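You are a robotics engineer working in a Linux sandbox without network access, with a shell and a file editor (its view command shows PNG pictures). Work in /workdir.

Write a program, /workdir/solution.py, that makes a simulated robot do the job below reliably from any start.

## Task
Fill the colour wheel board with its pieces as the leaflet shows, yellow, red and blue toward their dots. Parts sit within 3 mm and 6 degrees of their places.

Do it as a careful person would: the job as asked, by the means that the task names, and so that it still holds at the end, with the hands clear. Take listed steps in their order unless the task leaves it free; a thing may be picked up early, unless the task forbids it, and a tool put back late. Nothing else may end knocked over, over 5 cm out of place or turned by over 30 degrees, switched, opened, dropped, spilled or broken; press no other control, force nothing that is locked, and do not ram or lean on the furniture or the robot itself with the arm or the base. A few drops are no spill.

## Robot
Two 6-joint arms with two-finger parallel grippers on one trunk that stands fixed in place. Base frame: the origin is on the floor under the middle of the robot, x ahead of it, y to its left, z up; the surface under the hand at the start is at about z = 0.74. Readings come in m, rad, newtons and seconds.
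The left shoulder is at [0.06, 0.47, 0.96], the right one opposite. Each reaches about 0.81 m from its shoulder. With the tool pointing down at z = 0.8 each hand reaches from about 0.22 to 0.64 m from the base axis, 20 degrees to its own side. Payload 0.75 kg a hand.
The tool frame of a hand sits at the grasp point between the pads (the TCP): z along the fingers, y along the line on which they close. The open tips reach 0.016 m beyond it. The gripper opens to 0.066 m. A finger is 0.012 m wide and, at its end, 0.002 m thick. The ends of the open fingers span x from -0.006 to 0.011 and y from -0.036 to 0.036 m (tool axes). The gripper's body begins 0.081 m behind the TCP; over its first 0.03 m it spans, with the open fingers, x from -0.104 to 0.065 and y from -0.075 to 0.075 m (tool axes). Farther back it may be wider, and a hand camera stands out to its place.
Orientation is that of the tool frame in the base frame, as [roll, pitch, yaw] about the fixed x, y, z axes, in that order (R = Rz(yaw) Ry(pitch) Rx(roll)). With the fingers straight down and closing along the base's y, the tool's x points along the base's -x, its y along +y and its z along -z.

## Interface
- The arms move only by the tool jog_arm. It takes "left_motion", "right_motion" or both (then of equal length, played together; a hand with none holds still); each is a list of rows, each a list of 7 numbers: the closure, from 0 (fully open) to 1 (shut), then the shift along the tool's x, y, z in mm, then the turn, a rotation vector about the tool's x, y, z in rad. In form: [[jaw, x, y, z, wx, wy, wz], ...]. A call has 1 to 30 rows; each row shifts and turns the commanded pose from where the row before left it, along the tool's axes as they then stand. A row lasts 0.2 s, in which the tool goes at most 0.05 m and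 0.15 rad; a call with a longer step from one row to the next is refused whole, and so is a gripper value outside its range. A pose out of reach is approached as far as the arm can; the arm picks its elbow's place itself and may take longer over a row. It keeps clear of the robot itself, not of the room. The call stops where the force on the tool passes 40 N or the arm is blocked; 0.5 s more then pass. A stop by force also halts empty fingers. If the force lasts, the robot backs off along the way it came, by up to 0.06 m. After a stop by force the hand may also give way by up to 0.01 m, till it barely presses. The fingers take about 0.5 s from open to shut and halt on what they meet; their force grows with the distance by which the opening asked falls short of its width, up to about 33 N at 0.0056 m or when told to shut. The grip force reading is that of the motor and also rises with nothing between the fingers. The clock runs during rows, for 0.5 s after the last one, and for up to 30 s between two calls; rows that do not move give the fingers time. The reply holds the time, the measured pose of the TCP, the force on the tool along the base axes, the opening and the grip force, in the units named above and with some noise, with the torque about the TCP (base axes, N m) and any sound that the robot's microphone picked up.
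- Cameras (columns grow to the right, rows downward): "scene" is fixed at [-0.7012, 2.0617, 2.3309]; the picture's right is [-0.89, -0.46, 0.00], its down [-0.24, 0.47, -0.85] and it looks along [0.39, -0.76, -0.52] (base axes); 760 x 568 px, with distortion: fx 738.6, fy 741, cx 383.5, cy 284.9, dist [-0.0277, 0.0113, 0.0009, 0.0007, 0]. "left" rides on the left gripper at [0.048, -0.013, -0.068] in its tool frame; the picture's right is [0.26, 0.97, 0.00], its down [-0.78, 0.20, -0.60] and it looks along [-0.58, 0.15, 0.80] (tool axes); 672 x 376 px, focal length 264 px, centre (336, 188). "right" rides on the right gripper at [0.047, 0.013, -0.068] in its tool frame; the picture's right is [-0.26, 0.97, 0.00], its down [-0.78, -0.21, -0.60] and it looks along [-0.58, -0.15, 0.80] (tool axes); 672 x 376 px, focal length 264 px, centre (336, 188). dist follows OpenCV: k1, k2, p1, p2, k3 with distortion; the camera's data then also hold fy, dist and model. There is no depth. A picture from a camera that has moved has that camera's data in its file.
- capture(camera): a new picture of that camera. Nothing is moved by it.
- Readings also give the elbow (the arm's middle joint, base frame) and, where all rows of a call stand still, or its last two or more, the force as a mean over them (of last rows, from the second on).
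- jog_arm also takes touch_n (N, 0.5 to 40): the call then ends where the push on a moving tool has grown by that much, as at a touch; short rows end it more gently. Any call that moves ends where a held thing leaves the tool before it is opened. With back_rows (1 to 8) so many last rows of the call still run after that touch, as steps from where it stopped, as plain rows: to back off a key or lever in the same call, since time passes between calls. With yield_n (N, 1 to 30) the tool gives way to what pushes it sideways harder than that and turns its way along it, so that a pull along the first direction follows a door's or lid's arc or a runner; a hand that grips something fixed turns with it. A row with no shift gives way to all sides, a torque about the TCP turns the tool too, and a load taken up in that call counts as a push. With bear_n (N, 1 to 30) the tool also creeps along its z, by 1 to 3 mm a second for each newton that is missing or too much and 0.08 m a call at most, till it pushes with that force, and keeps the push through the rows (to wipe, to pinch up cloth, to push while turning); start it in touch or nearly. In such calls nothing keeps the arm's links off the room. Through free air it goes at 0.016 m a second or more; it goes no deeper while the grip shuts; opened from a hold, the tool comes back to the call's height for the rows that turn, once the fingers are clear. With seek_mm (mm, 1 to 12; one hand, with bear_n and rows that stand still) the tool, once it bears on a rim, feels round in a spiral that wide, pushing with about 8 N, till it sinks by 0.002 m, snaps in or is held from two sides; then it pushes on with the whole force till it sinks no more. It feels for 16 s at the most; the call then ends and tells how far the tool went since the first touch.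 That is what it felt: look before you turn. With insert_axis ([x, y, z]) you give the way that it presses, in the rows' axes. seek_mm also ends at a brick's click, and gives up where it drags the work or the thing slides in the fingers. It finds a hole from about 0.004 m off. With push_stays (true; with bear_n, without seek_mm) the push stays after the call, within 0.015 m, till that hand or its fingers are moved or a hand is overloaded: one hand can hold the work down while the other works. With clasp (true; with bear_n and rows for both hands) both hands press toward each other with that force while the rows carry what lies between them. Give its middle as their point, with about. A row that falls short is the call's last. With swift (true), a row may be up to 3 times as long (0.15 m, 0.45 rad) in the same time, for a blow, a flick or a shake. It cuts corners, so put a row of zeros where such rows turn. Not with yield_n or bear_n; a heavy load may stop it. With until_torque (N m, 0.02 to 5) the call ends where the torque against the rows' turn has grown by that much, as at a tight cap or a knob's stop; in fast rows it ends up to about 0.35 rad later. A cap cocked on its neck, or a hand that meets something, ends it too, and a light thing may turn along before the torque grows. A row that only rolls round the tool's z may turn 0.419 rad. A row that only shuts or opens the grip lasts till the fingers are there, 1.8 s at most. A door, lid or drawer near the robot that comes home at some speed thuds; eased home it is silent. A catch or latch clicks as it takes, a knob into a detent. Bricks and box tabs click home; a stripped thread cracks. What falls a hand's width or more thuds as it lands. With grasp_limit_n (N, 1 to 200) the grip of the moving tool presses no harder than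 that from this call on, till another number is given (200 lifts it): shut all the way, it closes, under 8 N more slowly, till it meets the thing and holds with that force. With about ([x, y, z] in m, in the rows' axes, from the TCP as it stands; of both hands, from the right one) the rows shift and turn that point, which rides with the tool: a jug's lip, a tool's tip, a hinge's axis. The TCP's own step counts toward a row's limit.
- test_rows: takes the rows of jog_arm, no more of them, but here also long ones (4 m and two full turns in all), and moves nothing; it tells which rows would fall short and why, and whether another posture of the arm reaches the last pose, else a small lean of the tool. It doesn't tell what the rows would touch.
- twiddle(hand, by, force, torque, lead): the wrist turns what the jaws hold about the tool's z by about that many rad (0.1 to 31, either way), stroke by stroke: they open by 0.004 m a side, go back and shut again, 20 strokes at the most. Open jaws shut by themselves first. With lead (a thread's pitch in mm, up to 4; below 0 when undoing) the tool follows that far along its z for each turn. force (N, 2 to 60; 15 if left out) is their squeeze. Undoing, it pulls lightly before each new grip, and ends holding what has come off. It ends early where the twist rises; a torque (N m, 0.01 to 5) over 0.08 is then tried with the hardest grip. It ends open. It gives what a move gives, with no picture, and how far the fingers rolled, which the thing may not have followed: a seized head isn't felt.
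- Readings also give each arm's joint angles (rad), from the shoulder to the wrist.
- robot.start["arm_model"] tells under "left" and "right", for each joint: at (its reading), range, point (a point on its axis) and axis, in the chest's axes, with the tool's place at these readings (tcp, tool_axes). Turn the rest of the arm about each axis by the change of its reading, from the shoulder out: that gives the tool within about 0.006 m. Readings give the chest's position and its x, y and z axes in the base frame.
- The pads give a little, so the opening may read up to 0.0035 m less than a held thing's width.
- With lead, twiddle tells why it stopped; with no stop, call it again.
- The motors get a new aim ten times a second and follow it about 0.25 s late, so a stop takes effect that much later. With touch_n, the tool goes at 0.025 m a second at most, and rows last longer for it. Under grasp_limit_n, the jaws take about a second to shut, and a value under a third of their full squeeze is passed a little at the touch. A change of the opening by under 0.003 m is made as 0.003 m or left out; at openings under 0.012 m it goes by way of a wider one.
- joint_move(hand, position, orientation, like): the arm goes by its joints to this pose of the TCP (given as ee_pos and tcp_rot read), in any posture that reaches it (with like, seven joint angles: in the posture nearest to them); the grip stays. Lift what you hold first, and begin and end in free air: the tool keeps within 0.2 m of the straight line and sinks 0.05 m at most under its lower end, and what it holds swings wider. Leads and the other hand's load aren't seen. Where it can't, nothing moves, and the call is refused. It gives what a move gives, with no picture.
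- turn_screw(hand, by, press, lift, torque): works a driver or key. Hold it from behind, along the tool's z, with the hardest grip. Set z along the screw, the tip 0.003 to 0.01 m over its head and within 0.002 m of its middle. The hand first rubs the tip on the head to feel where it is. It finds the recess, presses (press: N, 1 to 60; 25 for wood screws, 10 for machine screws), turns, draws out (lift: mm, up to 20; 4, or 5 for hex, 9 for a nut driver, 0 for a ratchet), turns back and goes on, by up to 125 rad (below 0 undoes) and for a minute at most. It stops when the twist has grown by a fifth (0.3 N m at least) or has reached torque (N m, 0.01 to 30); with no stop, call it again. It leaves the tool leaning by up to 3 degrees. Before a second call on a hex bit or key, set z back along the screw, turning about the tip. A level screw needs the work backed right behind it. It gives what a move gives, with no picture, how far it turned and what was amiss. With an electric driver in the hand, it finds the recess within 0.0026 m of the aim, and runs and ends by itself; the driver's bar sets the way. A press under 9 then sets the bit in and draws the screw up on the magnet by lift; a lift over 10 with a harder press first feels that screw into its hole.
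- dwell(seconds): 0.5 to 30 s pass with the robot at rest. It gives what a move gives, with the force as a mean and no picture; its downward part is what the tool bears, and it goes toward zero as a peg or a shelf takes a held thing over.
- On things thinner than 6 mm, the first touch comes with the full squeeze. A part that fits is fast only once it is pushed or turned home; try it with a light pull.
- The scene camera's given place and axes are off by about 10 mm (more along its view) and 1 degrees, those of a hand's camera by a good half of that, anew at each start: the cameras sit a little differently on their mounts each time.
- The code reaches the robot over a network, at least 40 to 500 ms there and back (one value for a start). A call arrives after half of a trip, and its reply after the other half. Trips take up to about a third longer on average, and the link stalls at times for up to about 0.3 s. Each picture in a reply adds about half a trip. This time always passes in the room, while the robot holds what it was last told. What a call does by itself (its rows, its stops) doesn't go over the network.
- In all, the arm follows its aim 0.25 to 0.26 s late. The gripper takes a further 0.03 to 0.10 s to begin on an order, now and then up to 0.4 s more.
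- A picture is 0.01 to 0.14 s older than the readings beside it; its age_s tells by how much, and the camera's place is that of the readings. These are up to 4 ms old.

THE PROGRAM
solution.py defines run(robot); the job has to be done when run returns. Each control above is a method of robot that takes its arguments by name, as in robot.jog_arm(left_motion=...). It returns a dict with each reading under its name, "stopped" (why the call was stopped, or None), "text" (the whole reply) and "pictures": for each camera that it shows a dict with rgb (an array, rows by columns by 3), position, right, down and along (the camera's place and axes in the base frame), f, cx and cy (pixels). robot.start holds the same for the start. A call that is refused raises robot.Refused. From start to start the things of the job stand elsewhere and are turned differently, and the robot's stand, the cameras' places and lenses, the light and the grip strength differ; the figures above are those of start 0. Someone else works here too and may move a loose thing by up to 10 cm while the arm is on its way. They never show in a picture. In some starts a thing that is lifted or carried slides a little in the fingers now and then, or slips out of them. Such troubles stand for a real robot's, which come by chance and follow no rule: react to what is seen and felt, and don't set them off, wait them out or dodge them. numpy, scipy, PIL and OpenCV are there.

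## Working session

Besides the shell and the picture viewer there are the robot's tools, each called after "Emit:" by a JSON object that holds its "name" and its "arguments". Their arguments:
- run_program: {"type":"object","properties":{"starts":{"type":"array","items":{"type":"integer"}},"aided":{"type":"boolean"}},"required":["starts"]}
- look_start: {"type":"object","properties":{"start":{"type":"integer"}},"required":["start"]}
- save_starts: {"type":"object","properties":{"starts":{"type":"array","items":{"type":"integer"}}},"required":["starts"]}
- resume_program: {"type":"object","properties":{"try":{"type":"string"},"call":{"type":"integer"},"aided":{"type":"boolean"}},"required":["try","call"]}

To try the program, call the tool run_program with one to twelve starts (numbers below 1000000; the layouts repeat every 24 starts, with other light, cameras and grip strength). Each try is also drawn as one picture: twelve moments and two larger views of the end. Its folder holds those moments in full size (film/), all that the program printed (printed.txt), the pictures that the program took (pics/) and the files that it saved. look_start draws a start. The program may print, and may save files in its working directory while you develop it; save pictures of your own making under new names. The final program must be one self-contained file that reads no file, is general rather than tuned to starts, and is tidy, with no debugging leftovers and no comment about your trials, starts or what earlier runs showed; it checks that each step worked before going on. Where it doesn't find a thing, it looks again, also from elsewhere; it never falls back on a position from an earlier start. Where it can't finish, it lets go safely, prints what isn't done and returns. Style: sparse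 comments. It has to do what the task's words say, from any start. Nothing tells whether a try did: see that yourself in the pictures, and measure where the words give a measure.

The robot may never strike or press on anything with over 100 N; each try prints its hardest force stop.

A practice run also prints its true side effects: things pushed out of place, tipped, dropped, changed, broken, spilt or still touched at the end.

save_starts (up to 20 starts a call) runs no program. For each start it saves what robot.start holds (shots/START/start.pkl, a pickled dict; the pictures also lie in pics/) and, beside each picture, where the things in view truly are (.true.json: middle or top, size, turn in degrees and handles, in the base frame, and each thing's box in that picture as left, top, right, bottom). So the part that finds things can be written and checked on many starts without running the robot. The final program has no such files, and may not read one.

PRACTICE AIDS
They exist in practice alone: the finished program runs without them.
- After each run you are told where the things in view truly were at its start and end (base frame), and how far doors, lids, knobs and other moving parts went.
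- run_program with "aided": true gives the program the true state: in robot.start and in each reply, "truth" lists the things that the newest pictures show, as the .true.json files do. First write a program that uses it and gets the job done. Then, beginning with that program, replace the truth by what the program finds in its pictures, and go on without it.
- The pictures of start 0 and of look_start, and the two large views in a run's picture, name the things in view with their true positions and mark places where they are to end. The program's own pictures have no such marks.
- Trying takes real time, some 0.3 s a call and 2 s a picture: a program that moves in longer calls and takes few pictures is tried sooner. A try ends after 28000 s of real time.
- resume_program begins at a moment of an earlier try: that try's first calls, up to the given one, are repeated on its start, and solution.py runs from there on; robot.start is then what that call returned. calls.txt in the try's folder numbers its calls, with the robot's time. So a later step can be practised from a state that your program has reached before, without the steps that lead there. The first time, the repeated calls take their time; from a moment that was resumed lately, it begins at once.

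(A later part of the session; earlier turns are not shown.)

```bash
cd /workdir && cat runs/039_start6024/printed.txt | cut -c1-200 | head -40; grep -n -E "seated|plan|board" runs/039_start6024/notes.txt | cut -c1-160 | head -120
```

```text
survey named 18 wrong [] unsure []
Orange triangle: it does not lie as it should in its pocket.
Green triangle: it does not lie as it should in its pocket.
Blue kite: it does not lie as it should in its pocket.
Red kite: it does not lie as it should in its pocket.
Yellow kite: it does not lie as it should in its pocket.
Amber segment: from afar it seemed yellow.
Lime segment: from afar it seemed yellow.
All 18 pieces lie in their places.
calls 749 sim 1248.8 real 1967 cpu 117 MB 357
2:40 plan ('green', 'triangle') right [  0.5  10.  140. ] False
9:49 board 0.82/337 258.1 [-0.5 -0.2  1.1  0.1 -0.4 -0.1]
12:51 board 0.82/298 223.2 [-0.  -0.2 -0.1  0.  -0.2  0.1]
19:64 board 0.84/404 244.4 [-0.1  0.2  0.1  0.  -0.  -0. ]
20:64 seated 0.3284 0.7284 [-0.   0.1  0.2] 0.9301 [ 0.  -0.1  2.  -0.6  0.8  0.3]
22:64 plan ('violet', 'triangle') right [ 0.2  0.  20. ] False
29:73 board 0.76/188 123.6 [-0.  -0.3  0.5  0.1 -0.3 -0.1]
32:75 board 0.75/182 108.8 [-0.3 -0.2  0.1  0.  -0.2  0. ]
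38:85 board 0.80/369 174.9 [-0.3  0.3  0.2 -0.1 -0.1  0. ]
39:85 seated 0.4752 0.8752 [ 0.  -1.  -0.1] 0.8408 [ 1.7 -1.1 -4.2 -0.1  0.8 -0.1]
41:85 plan ('orange', 'triangle') right [0.2 0.  0. ] False
48:93 board 0.74/254 141.5 [ 0.3 -0.4  0.6  0.2 -0.2  0. ]
51:95 board 0.71/237 119.5 [ 0.  -0.  -0.   0.1 -0.1 -0. ]
61:113 board 0.84/361 204.5 [-0.1  0.3  0.6  0.  -0.1 -0. ]
62:113 seated 0.5002 0.9002 [ 0.3  0.  -0.1] 0.9222 [ 0.2  0.   0.3  0.2  0.5 -0.1]
64:113 plan ('blue', 'kite') left [  2.8  10.  160. ] True
72:128 plan ('blue', 'kite') right [  0.5  10.  160. ] False
79:137 board 0.70/455 169 [ 0.  -0.3  0.5  0.1 -0.3 -0. ]
82:139 board 0.74/469 179 [-0.1  0.3 -0.1  0.2 -0.1  0. ]
90:151 board 0.77/605 214.6 [ 0.2 -0.1  0.3 -0.1 -0.1 -0. ]
91:151 seated 0.4052 0.8052 [0.6 0.3 0.6] 0.8916 [ 0.7  0.2  1.  -0.3  0.5  0.6]
93:151 plan ('red', 'kite') left [ 2.6 10.  80. ] True
101:164 plan ('red', 'kite') right [ 0.4 10.  80. ] False
108:174 board 0.71/472 158.4 [ 0.4  0.   0.6  0.1 -0.2  0. ]
111:176 board 0.74/399 158.9 [ 0.2 -0.2 -0.2  0.1 -0.  -0. ]
119:191 board 0.75/577 185.5 [-0.4 -0.1  0.3 -0.  -0.  -0. ]
120:191 seated 0.3721 0.7721 [ 0.4  0.4 -0.4] 0.8947 [ 0.   0.3  1.3 -0.7 -0.6 -0.5]
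122:191 plan ('yellow', 'kite') left [  2.6  10.  260. ] True
130:203 plan ('yellow', 'kite') right [  0.5  10.  270. ] False
137:212 board 0.73/537 189.7 [ 0.  -0.3  0.4  0.1 -0.2  0. ]
140:214 board 0.75/537 188.5 [-0.2  0.  -0.1  0.  -0.1 -0.1]
146:224 board 0.72/704 197.3 [ 0.   0.2  0.6  0.1 -0.   0.1]
147:224 seated 0.4365 0.8365 [1.1 0.7 0.5] 0.8947 [ 1.2  0.7  0.7 -0.1  0.3  0.4]
149:230 board 0.76/1090 350.1 [ 0.2  0.2  0.5  0.1 -0.3 -0.1]
150:230 board 0.70/1103 326.1 [ 0.1  0.3  0.1 -0.1 -0.1 -0.1]
151:230 board 0.69/1060 280.9 [-0.1 -0.1  0.1  0.1 -0.  -0. ]
152:230 seated 0.4724 0.8724 [0.7 0.3 0.1] 0.9142 [ 0.8  0.2  0.3  2.6 -2.4  0.2]
153:230 seated 0.4274 0.8274 [ 0.4 -0.6  0.1] 0.9018 [ 0.3 -0.6  1.6  0.8  1.8  0.2]
154:230 seated -0.03201 0.7235 [ 0.5  0.4 -0.1] 0.8555 [ 0.6 -0.6  3.8  2.8  1.7  0.3]
155:232 board 0.68/648 196.3 [ 0.  -0.5  0.1  0.1  0.   0. ]
156:232 seated -0.08458 0.6401 [ 0.5 -0.1 -0.4] 0.8247 [-0.3 -0.2  5.   2.1  0.9  0.7]
157:234 board 0.78/654 256.5 [ 0.3 -0.   0.4  0.1 -0.2 -0.1]
158:234 seated 0.008442 0.7359 [ 0.7 -0.1 -0.2] 0.8274 [-0.1  0.5  4.   1.9  0.6  0.8]
159:236 board 0.69/888 228.6 [ 0.2  0.3  0.2 -0.1 -0.1 -0. ]
160:236 seated -0.03891 0.6448 [ 0.5  0.8 -0. ] 0.7837 [ 0.8 -0.1  3.2  3.1  2.2  0.2]
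161:236 seated 0.4728 0.8728 [-0.6 -1.4  0.6] 0.9042 [-0.9 -1.3 -0.3 -0.2 -2.2  0.6]
162:236 seated 0.3844 0.7844 [ 0.3  0.  -0.1] 0.7696 [-0.5 -0.7 -1.7 -1.5 -0.1 -0.2]
163:236 seated 0.4232 0.8232 [0.7 0.7 0. ] 0.7882 [ 1.6  0.  -2.2  0.3 -1.8  0.7]
164:236 plan ('orange', 'triangle') right [  0.7   0.  130. ] False
171:245 board 0.72/465 197.9 [-0.3  0.3  0.2 -0.1 -0.1  0. ]
174:247 board 0.72/450 162.4 [ 0.2  0.3  0.1  0.  -0.1  0. ]
182:261 board 0.68/664 179.9 [-0.  -0.3  0.4 -0.1  0.  -0. ]
183:261 seated 0.3776 0.7776 [-0.7  1.5 -0.7] 0.7565 [-0.4  0.6  1.9 -0.3 -0.9 -0.6]
185:267 board 0.75/1084 361.9 [ 0.4 -0.2  0.5  0.1 -0.3 -0. ]
186:267 board 0.66/1098 275.6 [ 0.   0.3  0.2 -0.1 -0.1 -0. ]
187:267 board 0.70/1057 303.2 [-0.1  0.   0.   0.  -0.  -0. ]
188:267 seated -0.1061 0.6052 [-1.1  2.5  2.8] 0.8113 [-1.7  3.4  4.7  2.3 -2.8  3.6]
189:269 board 0.69/807 228.4 [ 0.3  0.3  0.2  0.1 -0.1 -0.1]
190:269 seated 0.251 0.651 [-1.1  2.6  2.9] 0.7636 [-1.8  3.5  2.6  1.3 -0.2  3.7]
191:271 board 0.74/1089 340.9 [ 0.3  0.2  0.5  0.1 -0.2  0. ]
192:271 seated 0.1498 0.5498 [-1.   2.5  2.9] 0.8269 [-1.3  2.9  3.5  1.4 -2.6  3.4]
193:273 board 0.59/567 136.6 [0.3 0.7 0.6 0.  0.  0.1]
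194:273 seated 0.2239 0.6239 [-1.4  2.8  3.2] 0.5155 [ 4.7  4.4 -9.6  1.8 -3.   4.5]
195:273 seated 0.4295 0.8295 [ 0.4 -0.6  0.1] 0.855 [ 0.3 -0.2  1.3 -2.2  1.5  0. ]
196:273 seated 0.1971 0.5971 [-3.9  1.5  3.2] 0.698 [-3.1  0.2 -6.9  0.  -6.   4.5]
197:275 board 0.71/835 288.6 [ 0.4  0.4  0.5  0.1 -0.1 -0.1]
198:275 seated 0.1798 0.5798 [-3.9  1.5  3.1] 0.7534 [-4.8 -0.4 -6.2 -2.6 -6.7  4.4]
199:277 board 0.76/838 301.4 [ 0.1  0.3  0.4  0.2 -0.3 -0. ]
200:277 seated 0.1421 0.5421 [-3.3  1.5  3.1] 0.7059 [-3.9  1.9 -3.2 -0.9 -8.2  3.1]
201:279 board 0.66/645 177.2 [ 0.   0.3  0.2 -0.  -0.   0. ]
202:279 seated -0.05453 0.3455 [-0.2 -0.7 -0.1] 0.6476 [-2.7  1.1 -2.9  0.7 -2.4  4.2]
203:279 seated -0.2932 0.5436 [ 0.1 -1.2 -0.2] 0.9368 [ 0.3 -0.1  6.4 -4.4  8.  -1.2]
204:281 board 0.74/698 280.7 [ 0.1 -0.   0.4  0.1 -0.   0. ]
205:281 seated -0.3003 0.4845 [ 0.3 -0.8 -0.7] 0.8848 [ 0.2 -0.6  6.1 -6.4  8.5 -0.5]
206:283 board 0.80/633 268.6 [ 0.1 -0.2  0.2  0.1 -0.3 -0. ]
207:283 seated -0.2326 0.5016 [-0.9  0.  -1.5] 0.8342 [ 0.3 -0.4  4.9 -6.6  8.6 -0.8]
208:285 board 0.72/757 287.8 [-0.4  0.6  0.  -0.  -0.1 -0.1]
209:285 seated -0.3765 0.4706 [ 0.5 -0.8 -0.3] 0.9471 [ 0.2 -0.2  6.4 -5.6  9.1 -0.9]
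210:285 seated -0.2006 0.5981 [0.8 0.  0.1] 0.8987 [-0.1  0.4  7.2  8.   8.4 -0.7]
211:287 board 0.73/475 217.2 [ 0.3 -0.1  0.5  0.1 -0.1 -0. ]
212:287 seated -0.1835 0.472 [1.4 0.4 0.1] 0.7555 [ 0.2  0.1  5.9  7.4  6.9 -0.4]
213:289 board 0.75/561 245.2 [ 0.3 -0.   0.7  0.1 -0.2 -0.1]
214:289 seated -0.2532 0.482 [ 1.   0.3 -0. ] 0.8351 [ 0.4  0.2  6.8  8.2  7.7 -0.5]
215:291 board 0.70/468 177.1 [-0.1  0.2  0.3 -0.  -0.   0.1]
216:291 seated -0.1751 0.4968 [ 0.4  0.9 -0.8] 0.772 [ 0.8  0.1  4.4  6.8  6.1 -0.9]
217:291 seated 0.3886 0.7886 [-0.7  1.3 -0.7] 0.8646 [-0.6  1.   1.5 -0.4 -1.5 -0.7]
218:291 plan ('green', 'triangle') right [  2.3  18.  230. ] False
225:301 board 0.82/412 268.5 [ 0.2  0.2  0.   0.2 -0.2 -0. ]
228:303 board 0.80/390 235.5 [ 0.1 -0.2  0.   0.  -0.1  0. ]
236:318 board 0.78/507 232.6 [-0.3 -0.2  0.7 -0.   0.   0. ]
237:318 seated 0.3477 0.7477 [ 0.2  0.3 -0.1] 0.9283 [ 0.2 -0.2  2.1 -0.2  1.1 -0.1]
239:318 plan ('blue', 'kite') right [  0.7 -10.  280. ] False
246:329 board 0.69/358 165.9 [-0.1  0.6  0.4  0.  -0.  -0.1]
249:331 board 0.69/351 141.7 [ 0.3 -0.1 -0.1 -0.1 -0.  -0. ]
257:349 board 0.73/452 181.6 [ 0.2  0.2  0.5  0.  -0.   0. ]
258:349 seated 0.4527 0.8527 [ 0.5  1.1 -0.3] 0.7649 [ 0.5  0.3 -1.6 -1.3  0.6 -1. ]
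260:349 plan ('red', 'kite') right [  0.6  10.  280. ] False
267:357 board 0.72/423 179.6 [-0.   0.3  0.3 -0.1 -0.3 -0.1]
270:359 board 0.72/397 158.8 [-0.1 -0.2 -0.2 -0.1 -0.  -0.1]
276:371 board 0.74/587 202.8 [-0.1  0.2  0.3  0.  -0.   0.1]
277:371 seated 0.4075 0.8075 [ 0.1  0.  -0.2] 0.9013 [ 0.2  0.2  1.  -0.7  0.1 -0.5]
279:371 plan ('yellow', 'kite') right [  0.6   0.  130. ] False
286:380 board 0.67/470 138.4 [-0.4  0.4  0.3 -0.  -0.2  0.1]
289:382 board 0.69/456 161.4 [ 0.2  0.  -0.1 -0.  -0.1  0. ]
295:395 board 0.69/722 154.6 [ 0.1 -0.1  0.4 -0.1  0.1 -0.1]
296:395 seated 0.318 0.718 [0.5 0.6 0.1] 0.7033 [ 0.5  1.4 -1.9  3.4  1.1  0.2]
298:402 board 0.79/1084 394.5 [ 0.2  0.2  0.4  0.1 -0.2  0. ]
299:402 board 0.72/1106 325.1 [-0.2  0.3  0.2 -0.1 -0.1  0. ]
300:402 board 0.70/1059 277.1 [-0.  -0.2  0.   0.  -0.  -0.1]
301:402 seated 0.4408 0.8408 [ 0.6 -0.2  0.1] 0.8982 [ 0.6 -0.2  1.5  1.1  1.6  0.2]
302:402 seated -0.04235 0.7231 [ 0.5  0.4 -0.1] 0.8654 [ 0.5 -0.6  3.6  2.8  1.6  0.3]
303:404 board 0.70/648 211.1 [-0.   0.   0.2  0.   0.  -0.1]
304:404 seated -0.1032 0.647 [ 0.5 -0.1 -0.4] 0.8502 [-0.2 -0.3  4.4  1.9  1.2  0.7]
305:406 board 0.74/655 234.6 [ 0.2 -0.   0.5  0.1 -0.1 -0.1]
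306:406 seated 0.3346 0.7346 [ 0.7 -0.1 -0.2] 0.8398 [-0.2  0.5  4.1  1.5  0.7  0.7]
307:406 seated -0.0201 0.7647 [0.5 0.5 0.4] 0.8848 [0.4 0.5 1.8 3.5 1.1 0.6]
308:408 board 0.74/803 259.7 [ 0.1  0.3  0.3  0.1 -0.   0. ]
309:408 seated 0.3789 0.7789 [0.4 0.6 0.5] 0.8799 [ 1.1 -0.2 -1.8  2.9  1.   1. ]
310:408 seated 0.4422 0.8422 [ 0.6  0.9 -0.3] 0.9282 [ 0.5  1.4  2.  -1.3 -0.2 -0.3]
311:408 seated 0.3007 0.7007 [ 0.6  0.1 -0.2] 0.9238 [ 0.  -0.6  3.8  0.4  0.1 -0.2]
```

```bash
cd /workdir && cat src/f_job.py
```

```text
# ---------------------------------------------------------------- the job

COARSE = np.array([1.5 * MM] * 3 + [1.5 * DEG] * 3)
FINE = np.array([.5 * MM] * 2 + [MM] + [DEG] * 2 + [.4 * DEG])
HOVER = np.array([MM] * 2 + [2.5 * MM] + [1.5 * DEG] * 2 + [.6 * DEG])
RESTING = np.array([.7 * MM] * 2 + [1.2 * MM] + [2 * DEG] * 2 + [.8 * DEG])
SWEEP = ((.3, .3, 0), (.48, .3, 0), (.66, .3, 0), (.48, .14, -90), (.48, .32, -90), (.48, .5, -90))
TRIES = 8


class Job:
    """A piece is loose (its pose known), lost, in a hand or placed (its pose in the board's frame known)."""

    def __init__(self, robot):
        self.arms = [Arm(robot, 'left'), Arm(robot, 'right')]
        self.views = [View(robot.start['pictures'][arm.hand], arm) for arm in self.arms]
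        self.busy = set(self.arms)
        self.board = self.leaflet = self.ground = None
        self.loose, self.placed, self.last_seen, self.strays, self.landmarks = {}, {}, {}, [], []
        self.paints = {name: .7 * np.exp(1j * HUE[name[0]] * DEG) for name in ORDER}
        self.tints = {name: .01 * paint for name, paint in self.paints.items()}
        self.name = self.holder = self.held = None
        self.failures, self.doubtful, self.inspected = Counter(), False, False

    # Moving about

    def standing(self):
        return {**self.loose, **{name: Thing(p.kind, self.board.pose @ p.pose) for name, p in self.placed.items()}}

    def relief(self, without=None):
        pieces = [piece for name, piece in self.standing().items() if name != without]
        return Relief(self.board.pose, pieces + self.strays, self.leaflet)

    def travel(self, arm, goal, opening=None):
        """Go up, across and down to the goal, with the other arm out of the way."""
        for other in self.busy - {arm}:
            self.park(other)
        self.busy.add(arm)
        self.move(arm, goal, opening)

    def move(self, arm, goal, opening=None):
        start = arm.tool()
        load = apply(self.held, body_hull(self.name[1])) if arm is self.holder else np.zeros((0, 3))
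        low = CARRY_Z + (.015 if len(load) else 0)
        above = [raised(pose, max(low - pose[2, 3], 0)) for pose in (start, goal)]
        legs = [(arm.line(above[0]), .02)] if above[0][2, 3] > start[2, 3] + .004 else []
        legs.append((route(arm, *above, self.relief(), load), .035))
        if above[1][2, 3] > goal[2, 3]:
            legs.append((arm.line(goal, above[1]), .015))
        arm.follow(legs, opening)

    def park(self, arm):
        self.move(arm, frame(HAND_DOWN, arm.shoulder + (.3, .06 * np.sign(arm.shoulder[1]), .04)))
        self.busy.discard(arm)

    def look_at(self, target, distance, yaw, arm=None):
        relief = self.relief()
        options = {a: vantage(a, target, distance, yaw * DEG, relief) for a in ([arm] if arm else self.arms)}
        arm = min(options, key=lambda a: options[a][1] - (a in self.busy))
        if options[arm][1] > 100:
            return None
        self.travel(arm, options[arm][0], None if self.holder else OPENING)
        return arm.look()

    # Finding things

    def clear_mask(self, view):
        mask = view.free()
        if view.arm is self.holder:
            view.cover_piece(mask, inv(view.arm.mount) @ self.held, self.name[1], 4)
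        return mask

    def pieces_in(self, view, middle=(.5, 0), half=(.33, .7)):
        mask, seen = view.free(), inv(view.pose)
        view.cover(mask, seen @ self.board.pose, BOARD_HULL)
        view.cover(mask, seen @ self.leaflet.pose, self.leaflet.hull)
        for piece in self.placed.values():
            view.cover_piece(mask, seen @ self.board.pose @ piece.pose, piece.kind)
        return find_pieces(view, mask, PIECE_Z, middle, half)

    def survey(self):
        """Find the board, the leaflet and the pieces, and learn from them where the hands truly are."""
        self.board = Thing('board', flat(rough_board(self.views), 0))
        self.leaflet = Leaflet(self.board, .025)
        self.landmarks, close, wide = [self.board], [], self.views[:2]
        for arm in sorted(self.arms, key=lambda a: abs(a.tool()[1, 3])):
            side, change = np.sign(arm.shoulder[1]), 15 * self.failures[None]
            for distance, yaw in ((.26, 0), (.22, -90), (.3, 50)):
                close.append(self.look_at(self.board.pose[:3, 3], distance, (yaw + change) * side, arm))
            for x, y, yaw in SWEEP:
                wide.append(self.look_at(np.array([x, y * side, TABLE_Z]), .42, yaw * side, arm))
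            arm.seat = inv(fit_fingers([v for v in close + wide if v and v.arm is arm]).pose @ frame(pos=-FINGERTIP))
            arm.assume(arm.errors)
        self.views = [view for view in wide + close if view]
        self.find_board([view for view in close + wide if view])
        self.leaflet = Leaflet(self.board)
        if not self.leaflet.locate(self.views) and not self.failures[None]:
            raise Setback('the leaflet was not found')
        pieces = gather([s for view in self.views for s in self.pieces_in(view)])
        self.loose = name_pieces(pieces, ORDER)
        self.strays = [piece for piece in pieces if piece not in self.loose.values() and piece.weight > .6]
        for name, piece in self.loose.items():
            self.tints[name], self.paints[name] = piece.tint, piece.paint
        self.landmarks += self.loose.values()
        calibrate(self.arms, self.landmarks)
        ground = [apply(p.pose, lift(OUTLINE[p.kind])) for p in self.loose.values()] + [apply(self.board.pose, BOARD_HULL)]
        self.ground, self.views = cv2.convexHull(np.float32(np.vstack(ground)[:, :2])), []
        note('survey', None, len(self.loose), len(self.strays), len(self.board.records), self.board.pose[:2, 3] * 1e3, yaw_of(self.board.pose) / DEG)  #DEV

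    def find_board(self, views):
        board, found = self.board, []
        for view in views:
            known = sum(fit.view.arm is view.arm for fit in found)
            reach = (.02, .02, .009) if known > 1 else (.045, .045, .021)
            turns = [0] if found else np.arange(-20, 40, 10) * DEG
            guesses = inv(view.pose) @ board.pose @ flat((0, 0, 0), turns)
            fits = [search_board(view, guess, view.free(), reach) for guess in guesses if norm(guess[:3, 3]) < .5]
            best = max(filter(None, fits), key=lambda f: f.support, default=None)
            if best and best.score > .55 and best.support > 120:
                board.pose = board.pose if found else level(best, BOARD_Z)
                board.record(best)
                found.append(best)
                calibrate(self.arms, self.landmarks)
        sixths = dots_turn(found)
        if sixths is None:
            raise Setback('the board and its dots were not found')
        spin = flat((0, 0, 0), 60 * DEG * sixths)
        board.pose, both = board.pose @ spin, np.kron(np.eye(2), spin[:3, :3])
        board.records = [(arm, q, inv(spin) @ unseen, weights @ both) for arm, q, unseen, weights in board.records]

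    def board_in(self, view, guess=None):
        """The board in a picture, if it can be made out."""
        mask, start = self.clear_mask(view), inv(view.pose) @ (self.board.pose if guess is None else guess)
        for piece in self.loose.values():
            view.cover_piece(mask, inv(view.pose) @ piece.pose, piece.kind)
        model, sigma = board_model(view, start, mask, self.placed), [3 * MM] * 2 + [MM] + [.2 * DEG] * 2 + [DEG]
        fit = Fit(view, start, model, sigma, (8, 6, 4, 3, 2, 2))
        if fit.score < .45:
            fits = [Fit(view, start @ frame(pos=5 * MM * way), model, sigma, (6, 4, 3, 2, 2), start) for way in RING[::4]]
            fit = max([fit] + fits, key=lambda f: f.support)
        note('board', fit, fit.support, untwist(inv(start) @ fit.pose) * DEVS)  #DEV
        return fit if fit.score > .33 and fit.support > 20 else None

    def lose(self, name, where):
        self.loose.pop(name, None)
        self.last_seen[name] = lift(where[:2], PIECE_Z)

    def settle_at(self, name, fit):
        """Note where a piece lies that may be tilted, or on the board."""
        pose = fit.world
        on_table = lean_of(pose) < 5 * DEG and pose[2, 3] < PIECE_Z + 5 * MM
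        self.loose[name] = Thing(name[1], level(fit, PIECE_Z) if on_table else pose)

    def unlike(self, seen, name):
        """Degrees between what is seen and the piece that goes by this name, whose own colour may be unsure too."""
        return tint_gap(seen.tint * min(abs(self.tints[name]), 1), name[0]) + 180 * (seen.kind != name[1])

    def confirm(self, sighting):
        """Add a close look at the colour of the piece in work. If it is another colour, deal the names anew."""
        self.tints[self.name] += sighting.score * sighting.tint
        names = [name for name in ORDER if name[1] == self.name[1] and name not in self.placed]
        cost = [[min(abs(self.tints[old]), 1) * tint_gap(self.tints[old], new[0]) ** 2 + 10 * (old != new) for new in names]
                for old in names]
        renamed = {names[i]: names[j] for i, j in zip(*linear_sum_assignment(cost))}
        note('confirm', None, self.name, np.angle(sighting.tint) / DEG - HUE[self.name[0]], abs(sighting.tint), np.angle(self.tints[self.name]) / DEG - HUE[self.name[0]], abs(self.tints[self.name]))  #DEV
        if renamed[self.name] != self.name:
            self.loose, self.last_seen, self.tints, self.paints = (
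                {renamed.get(name, name): value for name, value in known.items()}
                for known in (self.loose, self.last_seen, self.tints, self.paints))
            seemed, self.name = self.name[0], renamed[self.name]
            raise Setback(f'from afar it seemed {seemed}')

    def recount(self, view, wanted):
        """Take note of the pieces that a picture shows in new places on the table."""
        pieces, names = gather(self.pieces_in(view)), [name for name in ORDER if name not in self.placed]
        for name, known in self.loose.items():
            for piece in pieces:
                if self.unlike(piece, name) < 20 and apart(piece.pose, known.pose) < .012:
                    pieces.remove(piece)
                    names.remove(name)
                    break
        for name, piece in name_pieces(pieces, names, wanted).items():
            sure = abs(piece.tint) > .9 and hue_gap(piece.tint, name[0]) < 7
            if sure or (name not in self.loose and tint_gap(piece.tint, name[0]) < 20):
                self.loose[name], self.tints[name] = piece, piece.tint
                self.strays = [stray for stray in self.strays if apart(stray.pose, piece.pose) > .015]
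                note('recount', None, name, piece.pose[:2, 3] * 1e3, piece.weight)  #DEV

    def search(self, view, name):
        """Look for a piece's paint wherever no other piece accounts for it."""
        mask, camera, paint = view.free(), view.pose, self.paints[name]
        view.cover(mask, inv(camera) @ self.leaflet.pose, self.leaflet.hull)
        for other, piece in self.standing().items():
            if likeness(self.paints[other], paint) > .3:
                view.cover_piece(mask, inv(camera) @ piece.pose, piece.kind, 1)
        painted = cv2.morphologyEx(np.uint8(paint_map(view, paint, mask) > .5), cv2.MORPH_OPEN, np.ones((4, 4)))
        _, _, stats, middles = cv2.connectedComponentsWithStats(painted)
        found, spread = [], np.diag([5 * MM] * 2 + [7 * MM] + [14 * DEG] * 2 + [6 * DEG])
        for area, uv in sorted(zip(stats[1:, 4], middles[1:]), key=lambda blob: -blob[0])[:4]:
            ray = camera[:3, :3] @ np.r_[(uv - view.centre) / view.f, 1]
            low, high = ((z - camera[2, 3]) / min(ray[2], -.1) for z in (PIECE_Z + 4 * MM, BOARD_Z + 12 * MM))
            depth = high if norm((camera[:3, 3] + high * ray - self.board.pose[:3, 3])[:2]) < RIM_R else low
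            if 3e-4 < area * (depth / view.f) ** 2 < 7e-3 and depth < .4:
                guesses = inv(camera) @ flat(camera[:3, 3] + depth * ray, YAWS)
                found.append(search_piece(view, name[1], paint, mask, guesses, spread))
                note('search', found[-1].fit, found[-1].score, np.angle(found[-1].tint) / DEG, found[-1].fit.world[:3, 3] * 1e3, lean_of(found[-1].fit.world) / DEG)  #DEV
        found = [s for s in found if s.score > .4 and s.shown > .5 and tint_gap(s.tint, name[0]) < 18]
        if found:
            self.settle_at(name, max(found, key=lambda s: s.score).fit)

    def find(self, name):
        """Look for a lost piece where it was last, on the board, and then all over the table."""
        board, change = self.board.pose[:3, 3], 25 * self.failures[name]
        last = self.last_seen.get(name, board)
        stops = [(last, .22, 0), (last, .32, 80), (last, .32, -80), (board, .26, 0), (board, .26, -90), (board, .26, 90)]
        stops += [(np.array([x, y * side, TABLE_Z]), .32, yaw * side) for side in (-1, 1) for x, y, yaw in SWEEP]
        for target, distance, yaw in stops:
            view = self.look_at(target, distance, yaw + change % 50)
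            if view:
                self.recount(view, name)
            if view and name not in self.loose:
                self.search(view, name)
            if name in self.loose:
                return
        self.failures[name] += 2
        raise Setback('it was not found')

    # Planning

    def free_spots(self, kind, relief, step=.03):
        """Places among the pieces where one more has room, each with the turns at which it has."""
        rim = apply(flat((0, 0, 0), YAWS), grown(kind, 6 * MM))
        for spot in lift(grid(.45 + span(.24, step), span(.39, step)), PIECE_Z):
            if cv2.pointPolygonTest(self.ground, tuple(spot[:2]), True) > .008:
                free = np.flatnonzero(relief.clearance(spot + rim) > .004)
                if len(free) and min(norm((spot - arm.shoulder)[:2]) for arm in self.arms) < .62:
                    yield spot, free

    def relays(self, kind, relief, puts, step):
        """For each grasp, the least cost of getting the piece home, and where to lay it down first."""
        goals, costs = [None], [np.full(puts.shape, np.inf)]
        for spot, free in self.free_spots(kind, relief, step):
            here = np.float32([grasp_costs(arm, frame(pos=spot), relief) for arm in self.arms])
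            goals += [flat(spot, YAWS[k]) for k in free]
            costs += [np.roll(here, -k, 1) for k in free]
        costs, onward = np.float32(costs), np.float32(puts)
        for _ in range(3):
            through = costs + (costs + onward).min((1, 2, 3), keepdims=True) + 2
            through[0] = puts
            onward = through.min(0)
        return onward, np.array(goals + [None], object)[through.argmin(0)]

    def plan(self, name, fussy):
        """Arm, grasp and goal for a piece's next move: its pocket (None), or a free spot on the way there."""
        relief, pose, pocket = self.relief(name), self.loose[name].pose, self.board.pose @ seat(name)
        # After a setback another grasp is preferred.
        whim = min(self.failures[name], 2) * np.random.default_rng(self.failures[name]).random((2, len(YAWS), 1))
< truncated lines 260-288 >
...erit(seen[0]) < .7:
            seen += self.pieces_in(view, piece.pose[:2, 3], (.03, .03))
        best = max(seen, key=merit)
        if merit(best) < .7:
            free = search_piece(view, kind, self.paints[name], mask, start, np.diag([5 * MM] * 3 + [8 * DEG] * 3))
            best = free if merit(free) > merit(best) + .2 else best
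        note('pick', best.fit, len(seen), best in seen, merit(best), untwist(inv(piece.pose) @ best.fit.world) * DEVS)  #DEV
        if merit(best) < .33:
            self.lose(name, piece.pose[:3, 3])
            raise Setback('it is not where it was')
        return best

    def pick(self, name, arm, grasp):
        """Look at a piece closely, take it by its knob and lift it."""
        piece = self.loose[name]
        self.travel(arm, piece.pose @ grasp @ LOOK_BACK, READY)
        sighting = self.sight(arm.look(), name)
        self.settle_at(name, sighting.fit)
        change = untwist(inv(piece.pose) @ self.loose[name].pose)
        if norm(change[:3]) > 12 * MM or norm(change[3:]) > 15 * DEG:
            raise Setback('it does not lie as it did')
        if sighting.score > .5 and piece in self.landmarks and norm(change[:3]) < 6 * MM:
            piece.record(sighting.fit)
        calibrate(self.arms, self.landmarks)
        self.settle_at(name, sighting.fit)
        if self.unlike(sighting, name) < 15:
            self.paints[name] = sighting.paint
        self.confirm(sighting)
        pose = self.loose[name].pose
        arm.follow([(arm.line(raised(pose @ grasp, 2.5 * MM)), .012)])
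        arm.settle(pose @ grasp, COARSE, 3)
        held = inv(arm.tool()) @ pose
        arm.grip(0)
        if not 8 * MM < arm.width < 14 * MM:
            raise Setback('the fingers missed the knob')
        # The fingers have drawn the knob into their middle and set it upright between them.
        held = frame(about(0, np.arctan2(-held[1, 2], -held[2, 2]))) @ held
        held[1, 3] -= apply(held, 8 * MM * UP[None])[0, 1]
        self.holder, self.held = arm, held
        del self.loose[name]
        arm.follow([(arm.line(raised(arm.tool(), max(CARRY_Z - pose[2, 3], .04))), .02)])
        self.look_held()

    def check_held(self, view):
        """See how the piece sits in the fingers; False if it has turned in them."""
        if view.width < 6 * MM:
            raise Setback('it has slipped out of the fingers')
        sighting = fit_held(view, self.name[1], self.paints[self.name], self.held)
        change = untwist(inv(self.held) @ view.arm.mount @ sighting.fit.pose)
        note('held', sighting.fit, sighting.score, change * DEVS, view.width * 1e3)  #DEV
        if sighting.score > .28:
            self.held = view.arm.mount @ sighting.fit.pose
            self.confirm(sighting)
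        return sighting.score > .28 and norm(change[3:]) < 10 * DEG

    def look_held(self):
        view = self.holder.look()
        if not self.check_held(view):
            raise Setback('it does not sit in the fingers as it did')
        return view

    def release(self):
        arm = self.holder
        arm.relax()
        self.holder = None
        arm.grip(READY)

    def hover(self):
        """Bring the piece just over its pocket, by sight. Returns the pose that it is to end in."""
        arm, board, entry = self.holder, self.board.pose, seat(self.name) @ ENTRY[self.name[1]]
        if strain(arm, board @ entry @ inv(self.held), self.relief(), 2) > 100:
            raise Setback('its pocket is out of reach as it is held')
        self.travel(arm, at_carry_height(board @ entry) @ inv(self.held))
        if fit := self.board_in(self.look_held()):
            board = fit.world
            if fit.score > .45:
                self.board.record(fit)
        arm.follow([(arm.line(raised(board @ entry, 13 * MM) @ inv(self.held)), .012)])
        if fit := self.board_in(self.look_held(), board):
            board = fit.world
        arm.settle(raised(board @ entry, 7.5 * MM) @ inv(self.held), HOVER, 4)
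        return board @ seat(self.name)

    def enter(self, place):
        """Toe into the pocket, along it to its end, and down flat. True if the piece then lies on its floor."""
        arm, held, kind = self.holder, self.held, self.name[1]
        toe, way = TOE[kind], np.sign(TOE[kind][0])
        push = way * place[:3, 0]

        def off(pose):
            return inv(pose) @ arm.tool() @ held

        def toe_off():
            """How far the toe is beyond, beside and above its place."""
            return (apply(off(place), toe[None])[0] - toe) * (way, 1, 1)

        def step(tag):  #DEV
            note(tag, None, toe_off() * 1e3, untwist(off(place))[2:] * DEVS[2:], arm.q.round(3).tolist()[1:5] * (tag == 'level'))  #DEV
        step('above')  #DEV
        for _ in range(3):
            arm.creep(arm.miss(place @ ENTRY[kind] @ inv(held)), FINE, rows=4)
            step('entry')  #DEV
            if toe_off()[2] < POCKET - 2.4 * MM or arm.pressing:
                break
        if toe_off()[2] > POCKET - .8 * MM:
            return False
        for _ in range(3):
            ahead, _, height = toe_off()
            slide = max(-ahead, 0) * push - max(height - 2.5 * MM, 0) * UP
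            arm.creep(np.r_[slide, 0, 0, 0], FINE * (1, 1, .7, 2, 2, 1), 1.2 * push, 4)
            step('slid')  #DEV
            if arm.pressing:
                return False
            if toe_off()[0] > -MM:
                break
        if not -2.5 * MM < toe_off()[0] < 4.5 * MM:
            return False
        landing = place @ LANDINGS[kind][landing_costs(arm, place, kind, inv(held), self.relief()).argmin()]
        arm.ease(landing @ shift(way * toe_off()[0], toe_off()[1], 0) @ inv(held))
        step('level')  #DEV
        for _ in range(4):
            height = off(landing)[2, 3]
            if (height < 1.2 * MM and lean_of(off(landing)) < 3 * DEG) or arm.pressing:
                break
            arm.creep(np.r_[0, 0, -max(height, 0), arm.miss(landing @ inv(held))[3:5], 0], FINE, -1.5 * UP, 3)
            step('press')  #DEV
        if off(landing)[2, 3] > 3.6 * MM:
            return False
        if kind != 'segment':
            # The hexagon has play, so its pieces are set straight just above its floor.
            ahead = max(toe_off()[0] - 1.4 * MM, MM)
            arm.relax()
            arm.settle(landing @ shift(ahead, 0, 1.5 * MM) @ inv(held), RESTING, 7)
            step('rest')  #DEV
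        return True

    def insert(self):
        name, arm = self.name, self.holder
        for _ in range(3):
            place = self.hover()
            if self.enter(place):
                break
            arm.relax()
        else:
            self.doubtful = True
            raise Setback('it does not go into its pocket')
        self.release()
        self.placed[name], self.inspected = Thing(name[1], seat(name)), False
        self.doubtful |= set(self.placed) == set(HEXAGON)
        arm.follow([(arm.line(place @ inv(self.held) @ LOOK_BACK), .015)])
        if not self.check_seated(name, self.board_in(arm.look(), place @ inv(seat(name))), 2.1 * MM):
            raise Setback('it does not lie as it should in its pocket')

    def glances(self, name):
        for yaw in (0, -75, 75):
            if view := self.look_at((self.board.pose @ seat(name))[:3, 3], .17, yaw):
                yield self.board_in(view)

    def check_seated(self, name, first, play):
        """Judge a placed piece by this fit of the board, and from more sides if in doubt. If it fails it is loose."""
        offsets, perches, proof = [], [], 0
        for fit in filter(None, itertools.chain([first], self.glances(name))):
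            view, place = fit.view, fit.pose @ seat(name)
            mask = view.free()
            for other, piece in self.placed.items():
                if other != name:
                    view.cover(mask, fit.pose @ piece.pose, KNOB_HULL)
            if view.sample(mask, view.project(place, TOP_POINTS[name[1]])).mean() < .6:
                continue
            sunk, free, more = fit_seated(view, name, place, self.paints[name], mask)
            proof += more
            offsets.append(untwist(inv(place) @ sunk.fit.pose))
            if free.score > .35:
                perches.append(inv(place) @ free.fit.pose)
            offset = np.median(offsets, 0)
            if proof > 0 and norm(offset[:2]) < (play if name in HEXAGON else 4 * MM) and abs(offset[5]) < 4 * DEG:
                self.placed[name].pose = seat(name) @ twist(offset * (name in HEXAGON))
                return True
        if not offsets:
            return True
        pocket = self.board.pose @ self.placed.pop(name).pose
        self.lose(name, pocket[:3, 3])
        if proof > 0 or perches:
            corners = [apply(pose, body_hull(name[1])) for pose in perches]
            spread = [sum(norm(a - b) for b in corners) for a in corners]
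            pose = twist(offset) if proof > 0 else perches[np.argmin(spread)]
            self.loose[name] = Thing(name[1], self.board.pose @ seat(name) @ pose)
        return False

    def inspect(self):
        """Look the whole board over from several sides."""
        self.doubtful, self.inspected = False, True
        stops = (((0, .03, 0), -80), ((0, -.03, 0), 80), ((-.02, 0, 0), 0))
        views = [self.look_at(self.board.pose[:3, 3] + offset, .2, yaw) for offset, yaw in stops]
        fits = list(filter(None, map(self.board_in, filter(None, views))))
        for name in list(self.placed):
            steepest = min(fits, key=lambda f: norm((f.pose @ seat(name))[:3, 3]), default=None)
            if self.failures[name] < 2 * TRIES - 2 and not self.check_seated(name, steepest, 2.4 * MM):
                self.failures[name] += 2
                print(f'{" ".join(name).capitalize()}: it does not lie as it should in its pocket.')

    def put_down(self, goal):
        arm, name = self.holder, self.name
        self.travel(arm, raised(goal, 14 * MM) @ inv(self.held))
        before = self.held
        if not self.check_held(arm.look()):
            goal = goal @ inv(before) @ self.held
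            goal = raised(goal, TABLE_Z - apply(goal, body_hull(name[1]))[:, 2].min())
        for _ in range(3):
            arm.creep(arm.miss(goal @ inv(self.held)), COARSE, -2 * UP, 4)
            pose = arm.tool() @ self.held
            note('down', None, untwist(inv(goal) @ pose) * DEVS)  #DEV
            if pose[2, 3] < goal[2, 3] + 2 * MM:
                break
        if pose[2, 3] > goal[2, 3] + 7 * MM:
            self.strays.append(Thing(name[1], goal))
            raise Setback('something lies under it')
        self.release()
        self.loose[name] = Thing(name[1], flat(lift(pose[:2, 3], PIECE_Z), yaw_of(pose)))

    def set_aside(self):
        """Lay the held piece on the nearest free spot, as level as the hand can."""
        arm, relief, kind = self.holder, self.relief(), self.name[1]
        turns = frame((TURNS @ self.held[:3, :3]).reshape(-1, 3, 3))
        turns = turns[lean_of(turns) < lean_of(turns).min() + 25 * DEG]
        turns[:, 2, 3] = TABLE_Z - apply(turns, body_hull(kind))[..., 2].min(1)
        steps = np.round(yaw_of(turns) / YAWS[1]) % len(YAWS)
        goals = np.array([shift(*spot[:2], 0) @ pose for spot, free in self.free_spots(kind, relief)
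                          for pose in turns[np.isin(steps, free)]])
        if not len(goals):
            raise Setback('there is no room to lay it down')
        cost = sum(strain(arm, raised(goals, z) @ inv(self.held), relief) for z in (0, .06))
        self.put_down(goals[np.argmin(cost + 10 * apart(goals, arm.tool()) + 30 * lean_of(goals))])

    def back_off(self):
        """After a setback: see what the fingers still hold, and take the hand up out of the way."""
        if self.holder and self.holder.width < 6 * MM:
            self.lose(self.name, (self.holder.tool() @ self.held)[:3, 3])
            self.holder = None
        for arm in self.busy:
            if arm is not self.holder and arm.opening < READY:
                arm.grip(READY)
            if arm.tool()[2, 3] < CARRY_Z:
                arm.follow([(arm.line(raised(arm.tool(), CARRY_Z + .01 - arm.tool()[2, 3])), .015)])
            arm.rest()

    def advance(self):
        """Do the next thing that the job needs. False when nothing is left to do."""
        # A piece that has used up its tries gets as many again after the others of its step.
        left = [name for step in STEPS for limit in (TRIES, 2 * TRIES) for name in step
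                if name not in self.placed and self.failures[name] < limit]
        if self.holder:
            self.set_aside()
        elif self.ground is None:
            self.survey()
        elif self.doubtful or not (left or self.inspected):
            self.name = None
            self.inspect()
        elif left:
            self.name = name = left[0]
            if name not in self.loose:
                self.find(name)
            for moves in range(5):
                arm, grasp, goal = self.plan(name, moves == 0)
                self.pick(name, arm, grasp)
                if goal is None:
                    self.insert()
                    note('truth', None, truth_of(name))  #DEV
                    return True
                self.put_down(goal)
            raise Setback('its pocket stays out of reach')
        else:
            return False
        return True

    def work(self):
        troubled = False
        while self.failures[None] < 4 and max(self.failures.values(), default=0) < 2 * TRIES + 5:
            try:
                if troubled:
                    self.back_off()
                troubled = False
                if not self.advance():
                    return
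            except (Setback, np.linalg.LinAlgError) as why:
                print(f'{" ".join(self.name or ["board"]).capitalize()}: {why}.')
                note('SETBACK', None, self.name, why)  #DEV
                self.failures[self.name] += 1
                troubled = True

    def finish(self):
        """Let go of what is held, take the hands clear and tell what is not done."""
        for arm in list(self.busy):
            try:
                if arm is self.holder:
                    tool = arm.tool()
                    load = apply(tool @ self.held, body_hull(self.name[1]))
                    arm.follow([(arm.line(raised(tool, -self.relief().clearance(load))), .01)])
                    self.release()
                self.park(arm)
            except Setback as why:
                print(f'The {arm.hand} hand could not be taken clear: {why}.')
        missing = [' '.join(name) for name in ORDER if name not in self.placed]
        print('Not in their places: ' + ', '.join(missing) if missing else 'All 18 pieces lie in their places.')


def run(robot):
    job = Job(robot)
    try:
        job.work()
    finally:
        job.finish()
```

```bash
cd /workdir && sed -n 120,175p runs/039_start6024/notes.txt | cut -c1-170; cat dev/z_log.py | head -80; ls runs/039_start6024 | head; grep -n "def fit_seated" -A32 src/*.py
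```

```text
191 seated 0.3721 0.7721 [ 0.4  0.4 -0.4] 0.8947 [ 0.   0.3  1.3 -0.7 -0.6 -0.5]
191 truth ([0.428, -0.131, 0.768], 149.0, 0)
191 plan ('yellow', 'kite') left [  2.6  10.  260. ] True
194 pick 0.91/118 1 True 0.9078 [ 0.4 -0.3 -0.1 -0.3  0.  -0. ]
194 confirm ('yellow', 'kite') -3.132 0.52 -2.213 3.234
198 held 0.89/75 0.8889 [ 0.  -0.1 -0.6  0.  -0.   0.1] 11.5
198 confirm ('yellow', 'kite') -1.44 1 -2.046 4.123
200 held 0.82/75 0.8173 [-0.1 -0.1 -0.3  0.   0.  -0. ] 11.5
200 confirm ('yellow', 'kite') -0.1084 1 -1.726 4.94
201 down [ 0.6 -0.5 -0.7 -0.   0.  -0.2]
203 plan ('yellow', 'kite') right [  0.5  10.  270. ] False
206 pick 0.90/118 1 True 0.9032 [ 1.7 -0.  -0.7  0.5  0.4 -0. ]
206 confirm ('yellow', 'kite') -2.028 0.92 -1.769 5.771
210 held 0.74/77 0.7417 [-0.  -0.5 -1.1  0.2  0.   0.1] 11.5
210 confirm ('yellow', 'kite') 3.817 1 -1.134 6.509
212 held 0.79/77 0.7905 [-0.   0.   0.   0.2  0.  -0.2] 11.5
212 confirm ('yellow', 'kite') 0.09728 1 -1 7.299
212 board 0.73/537 189.7 [ 0.  -0.3  0.4  0.1 -0.2  0. ]
214 held 0.78/77 0.7821 [-0.  -0.1 -0.1  0.1  0.  -0.2] 11.5
214 confirm ('yellow', 'kite') 0.2212 0.96 -0.8865 8.05
214 board 0.75/537 188.5 [-0.2  0.  -0.1  0.  -0.1 -0.1]
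215 above [-2.8  0.4 10.8] [17.8 -0.1 10.   0.1] []
216 entry [-6.  -1.6 -0.4] [ 7.1 -0.8 10.8 -0. ] []
217 slid [ 0.1 -1.4 -0.8] [ 5.8 -0.7  9.3  0.1] []
218 level [ 1.8 -0.5  0.2] [-0.   0.3 -0.3  0. ] [0.811, 1.246, 0.158, 0.937]
220 rest [0.9 0.8 0.6] [ 0.5  0.6 -0.2 -0.1] []
224 board 0.72/704 197.3 [ 0.   0.2  0.6  0.1 -0.   0.1]
224 seated 0.4365 0.8365 [1.1 0.7 0.5] 0.8947 [ 1.2  0.7  0.7 -0.1  0.3  0.4]
224 truth ([0.482, -0.1, 0.768], -90.0, 0)
230 board 0.76/1090 350.1 [ 0.2  0.2  0.5  0.1 -0.3 -0.1]
230 board 0.70/1103 326.1 [ 0.1  0.3  0.1 -0.1 -0.1 -0.1]
230 board 0.69/1060 280.9 [-0.1 -0.1  0.1  0.1 -0.  -0. ]
230 seated 0.4724 0.8724 [0.7 0.3 0.1] 0.9142 [ 0.8  0.2  0.3  2.6 -2.4  0.2]
230 seated 0.4274 0.8274 [ 0.4 -0.6  0.1] 0.9018 [ 0.3 -0.6  1.6  0.8  1.8  0.2]
230 seated -0.03201 0.7235 [ 0.5  0.4 -0.1] 0.8555 [ 0.6 -0.6  3.8  2.8  1.7  0.3]
232 board 0.68/648 196.3 [ 0.  -0.5  0.1  0.1  0.   0. ]
232 seated -0.08458 0.6401 [ 0.5 -0.1 -0.4] 0.8247 [-0.3 -0.2  5.   2.1  0.9  0.7]
234 board 0.78/654 256.5 [ 0.3 -0.   0.4  0.1 -0.2 -0.1]
234 seated 0.008442 0.7359 [ 0.7 -0.1 -0.2] 0.8274 [-0.1  0.5  4.   1.9  0.6  0.8]
236 board 0.69/888 228.6 [ 0.2  0.3  0.2 -0.1 -0.1 -0. ]
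236 seated -0.03891 0.6448 [ 0.5  0.8 -0. ] 0.7837 [ 0.8 -0.1  3.2  3.1  2.2  0.2]
236 seated 0.4728 0.8728 [-0.6 -1.4  0.6] 0.9042 [-0.9 -1.3 -0.3 -0.2 -2.2  0.6]
236 seated 0.3844 0.7844 [ 0.3  0.  -0.1] 0.7696 [-0.5 -0.7 -1.7 -1.5 -0.1 -0.2]
236 seated 0.4232 0.8232 [0.7 0.7 0. ] 0.7882 [ 1.6  0.  -2.2  0.3 -1.8  0.7]
236 plan ('orange', 'triangle') right [  0.7   0.  130. ] False
238 pick 0.77/115 1 True 0.7727 [-0.2  0.  -0.1 -0.3 -0.3  0.2]
238 confirm ('orange', 'triangle') -3.493 0.64 -1.905 3.332
243 held 0.65/105 0.654 [ 0.1  0.  -1.2 -0.  -0.1 -0.6] 11.5
243 confirm ('orange', 'triangle') -2.41 1 -1.988 3.986
245 held 0.78/104 0.777 [-0.1  0.2 -0.9 -0.2 -0.2 -0. ] 11.5
245 confirm ('orange', 'triangle') -2.551 1 -2.08 4.763
245 board 0.72/465 197.9 [-0.3  0.3  0.2 -0.1 -0.1  0. ]
247 held 0.68/104 0.6764 [ 0.2 -0.1 -0.  -0.3 -0.3 -0.2] 11.5
247 confirm ('orange', 'triangle') -3.086 1 -2.205 5.44
247 board 0.72/450 162.4 [ 0.2  0.3  0.1  0.  -0.1  0. ]
248 above [-3.7 -1.   9.4] [13.2 -0.7  9.7 -0.2] []


import pickle as _pk, time as _tm
np.set_printoptions(suppress=True, linewidth=200, precision=2)
def _pack(r):
    return dict(r, pictures={c: dict(p, rgb=cv2.imencode('.png', np.asarray(p['rgb']))[1]) for c, p in (r.get('pictures') or {}).items()})
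class _Rec:
    def __init__(s, robot):
        s._r = robot; s.start = robot.start; s.Refused = robot.Refused; s.log = [('start', {}, _pack(robot.start))]; s.time = 0; s.truth = {}
        s._see(robot.start)
    def _see(s, r):
        s.time = r.get('time', s.time)
        for t in r.get('truth') or []: s.truth[t['name']] = t
    def __getattr__(s, name):
        def call(**kw):
            try: r = getattr(s._r, name)(**kw)
            except s.Refused as e:
                s.log.append((name, kw, str(e))); raise
            s._see(r); s.log.append((name, kw, _pack(r)))
            if r.get('stopped'): print('STOP', len(s.log) - 1, r['stopped'])
            return r
        return call
    def save(s):
        _pk.dump(s.log, open('log.pkl', 'wb'))
_run = run
def run(robot):
    global REC
    REC = _Rec(robot); t0 = _tm.time()
    try: _run(REC)
    finally:
        REC.save(); print('calls', len(REC.log), 'sim', REC.time, 'real', round(_tm.time() - t0), 'cpu', round(_tm.process_time()), 'MB', __import__('resource').getrusage(0).ru_maxrss // 1024)
_NOTES = open('notes.txt', 'w')
def note(tag, fit=None, *a):
    k = len(REC.log) - 1
    s = f'{k} {tag} ' + (f'{fit.score:.2f}/{fit.count} ' if fit else '') + ' '.join(str(np.round(x, 1)) if isinstance(x, np.ndarray) else f'{x:.4g}' if isinstance(x, float) else str(x) for x in a)
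    print(s, file=_NOTES, flush=True)
DEVS = np.array([1e3, 1e3, 1e3, 57.3, 57.3, 57.3])
def truth_of(name):
    t = REC.truth.get(' '.join(name)); return t and (t['centre'], t['yaw'], t['tilt'])
calls.txt
film
film.png
log.pkl
notes.txt
pics
printed.txt
solution.py
src/b_vision.py:427:def fit_seated(view, name, place, paint, mask):
src/b_vision.py-428-    """The piece near this place as if flat in its pocket, as if lying any way, and how much more speaks for the first."""
src/b_vision.py-429-    colour, kind = name
src/b_vision.py-430-    fits = [fit_piece(view, kind, place, mask, [MM, MM, .1 * MM, .1 * DEG, .1 * DEG, DEG], (8, 6, 4, 3, 2, 2), thick)
src/b_vision.py-431-            for thick in (THICK - POCKET, THICK)]
src/b_vision.py-432-    sunk = Sighting(kind, max(fits, key=lambda f: f.score), mask)
src/b_vision.py-433-    right = tint_gap(sunk.tint, colour) < 30
src/b_vision.py-434-    free = search_piece(view, kind, sunk.paint if right and sunk.score > .2 else paint, mask, place @ shift(0, 0, 3 * MM),
src/b_vision.py-435-                        np.diag([4 * MM] * 3 + [7 * DEG] * 3))
src/b_vision.py-436-    pose = inv(place) @ free.fit.pose
src/b_vision.py-437-    heights = apply(pose, lift(OUTLINE[kind]))[:, 2]
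src/b_vision.py-438-    # A level triangle can only be held up by the walls on its outer side.
src/b_vision.py-439-    afloat = kind == 'triangle' and np.ptp(heights) < 3.5 * MM and pose[0, 3] < 1.5 * MM
src/b_vision.py-440-    perched = heights.min() > -3 * MM and heights.max() > 4.5 * MM and not afloat
src/b_vision.py-441-    proof = sunk.score * right - max(.4, perched * (free.score - .1))
src/b_vision.py-442-    note('seated', None, proof, sunk.score, untwist(inv(place) @ sunk.fit.pose)[[0, 1, 5]] * (1e3, 1e3, 57), free.score, untwist(inv(place) @ free.fit.pose) * DEVS)  #DEV
src/b_vision.py-443-    return sunk, free, proof
src/b_vision.py-444-
src/b_vision.py-445-
src/b_vision.py-446-# ---------------------------------------------------------------- board
src/b_vision.py-447-
src/b_vision.py-448-def pocket_edges():
src/b_vision.py-449-    rows = []
src/b_vision.py-450-    for k in range(12):
src/b_vision.py-451-        middle = -30 * DEG * k
src/b_vision.py-452-        for u in circle(middle + np.linspace(-12, 12, 13) * DEG):
src/b_vision.py-453-            rows += [(*RING_OUT * u, *-u, k), (*RING_IN * u, *u, k)]
src/b_vision.py-454-        for side in (-1, 1):
src/b_vision.py-455-            u = circle(middle + side * 15 * DEG)
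src/b_vision.py-456-            inward = side * np.array([u[1], -u[0]])
src/b_vision.py-457-            rows += [(*r * u + WALL * inward, *inward, k) for r in np.linspace(.082, .106, 8)]
src/b_vision.py-458-    for u in circle((30 + 60 * np.arange(6)) * DEG):
src/b_vision.py-459-        rows += [(*HEXAGON_R * .866 * u + t * np.array([-u[1], u[0]]), *-u, 12) for t in np.linspace(-.032, .032, 20)]
```

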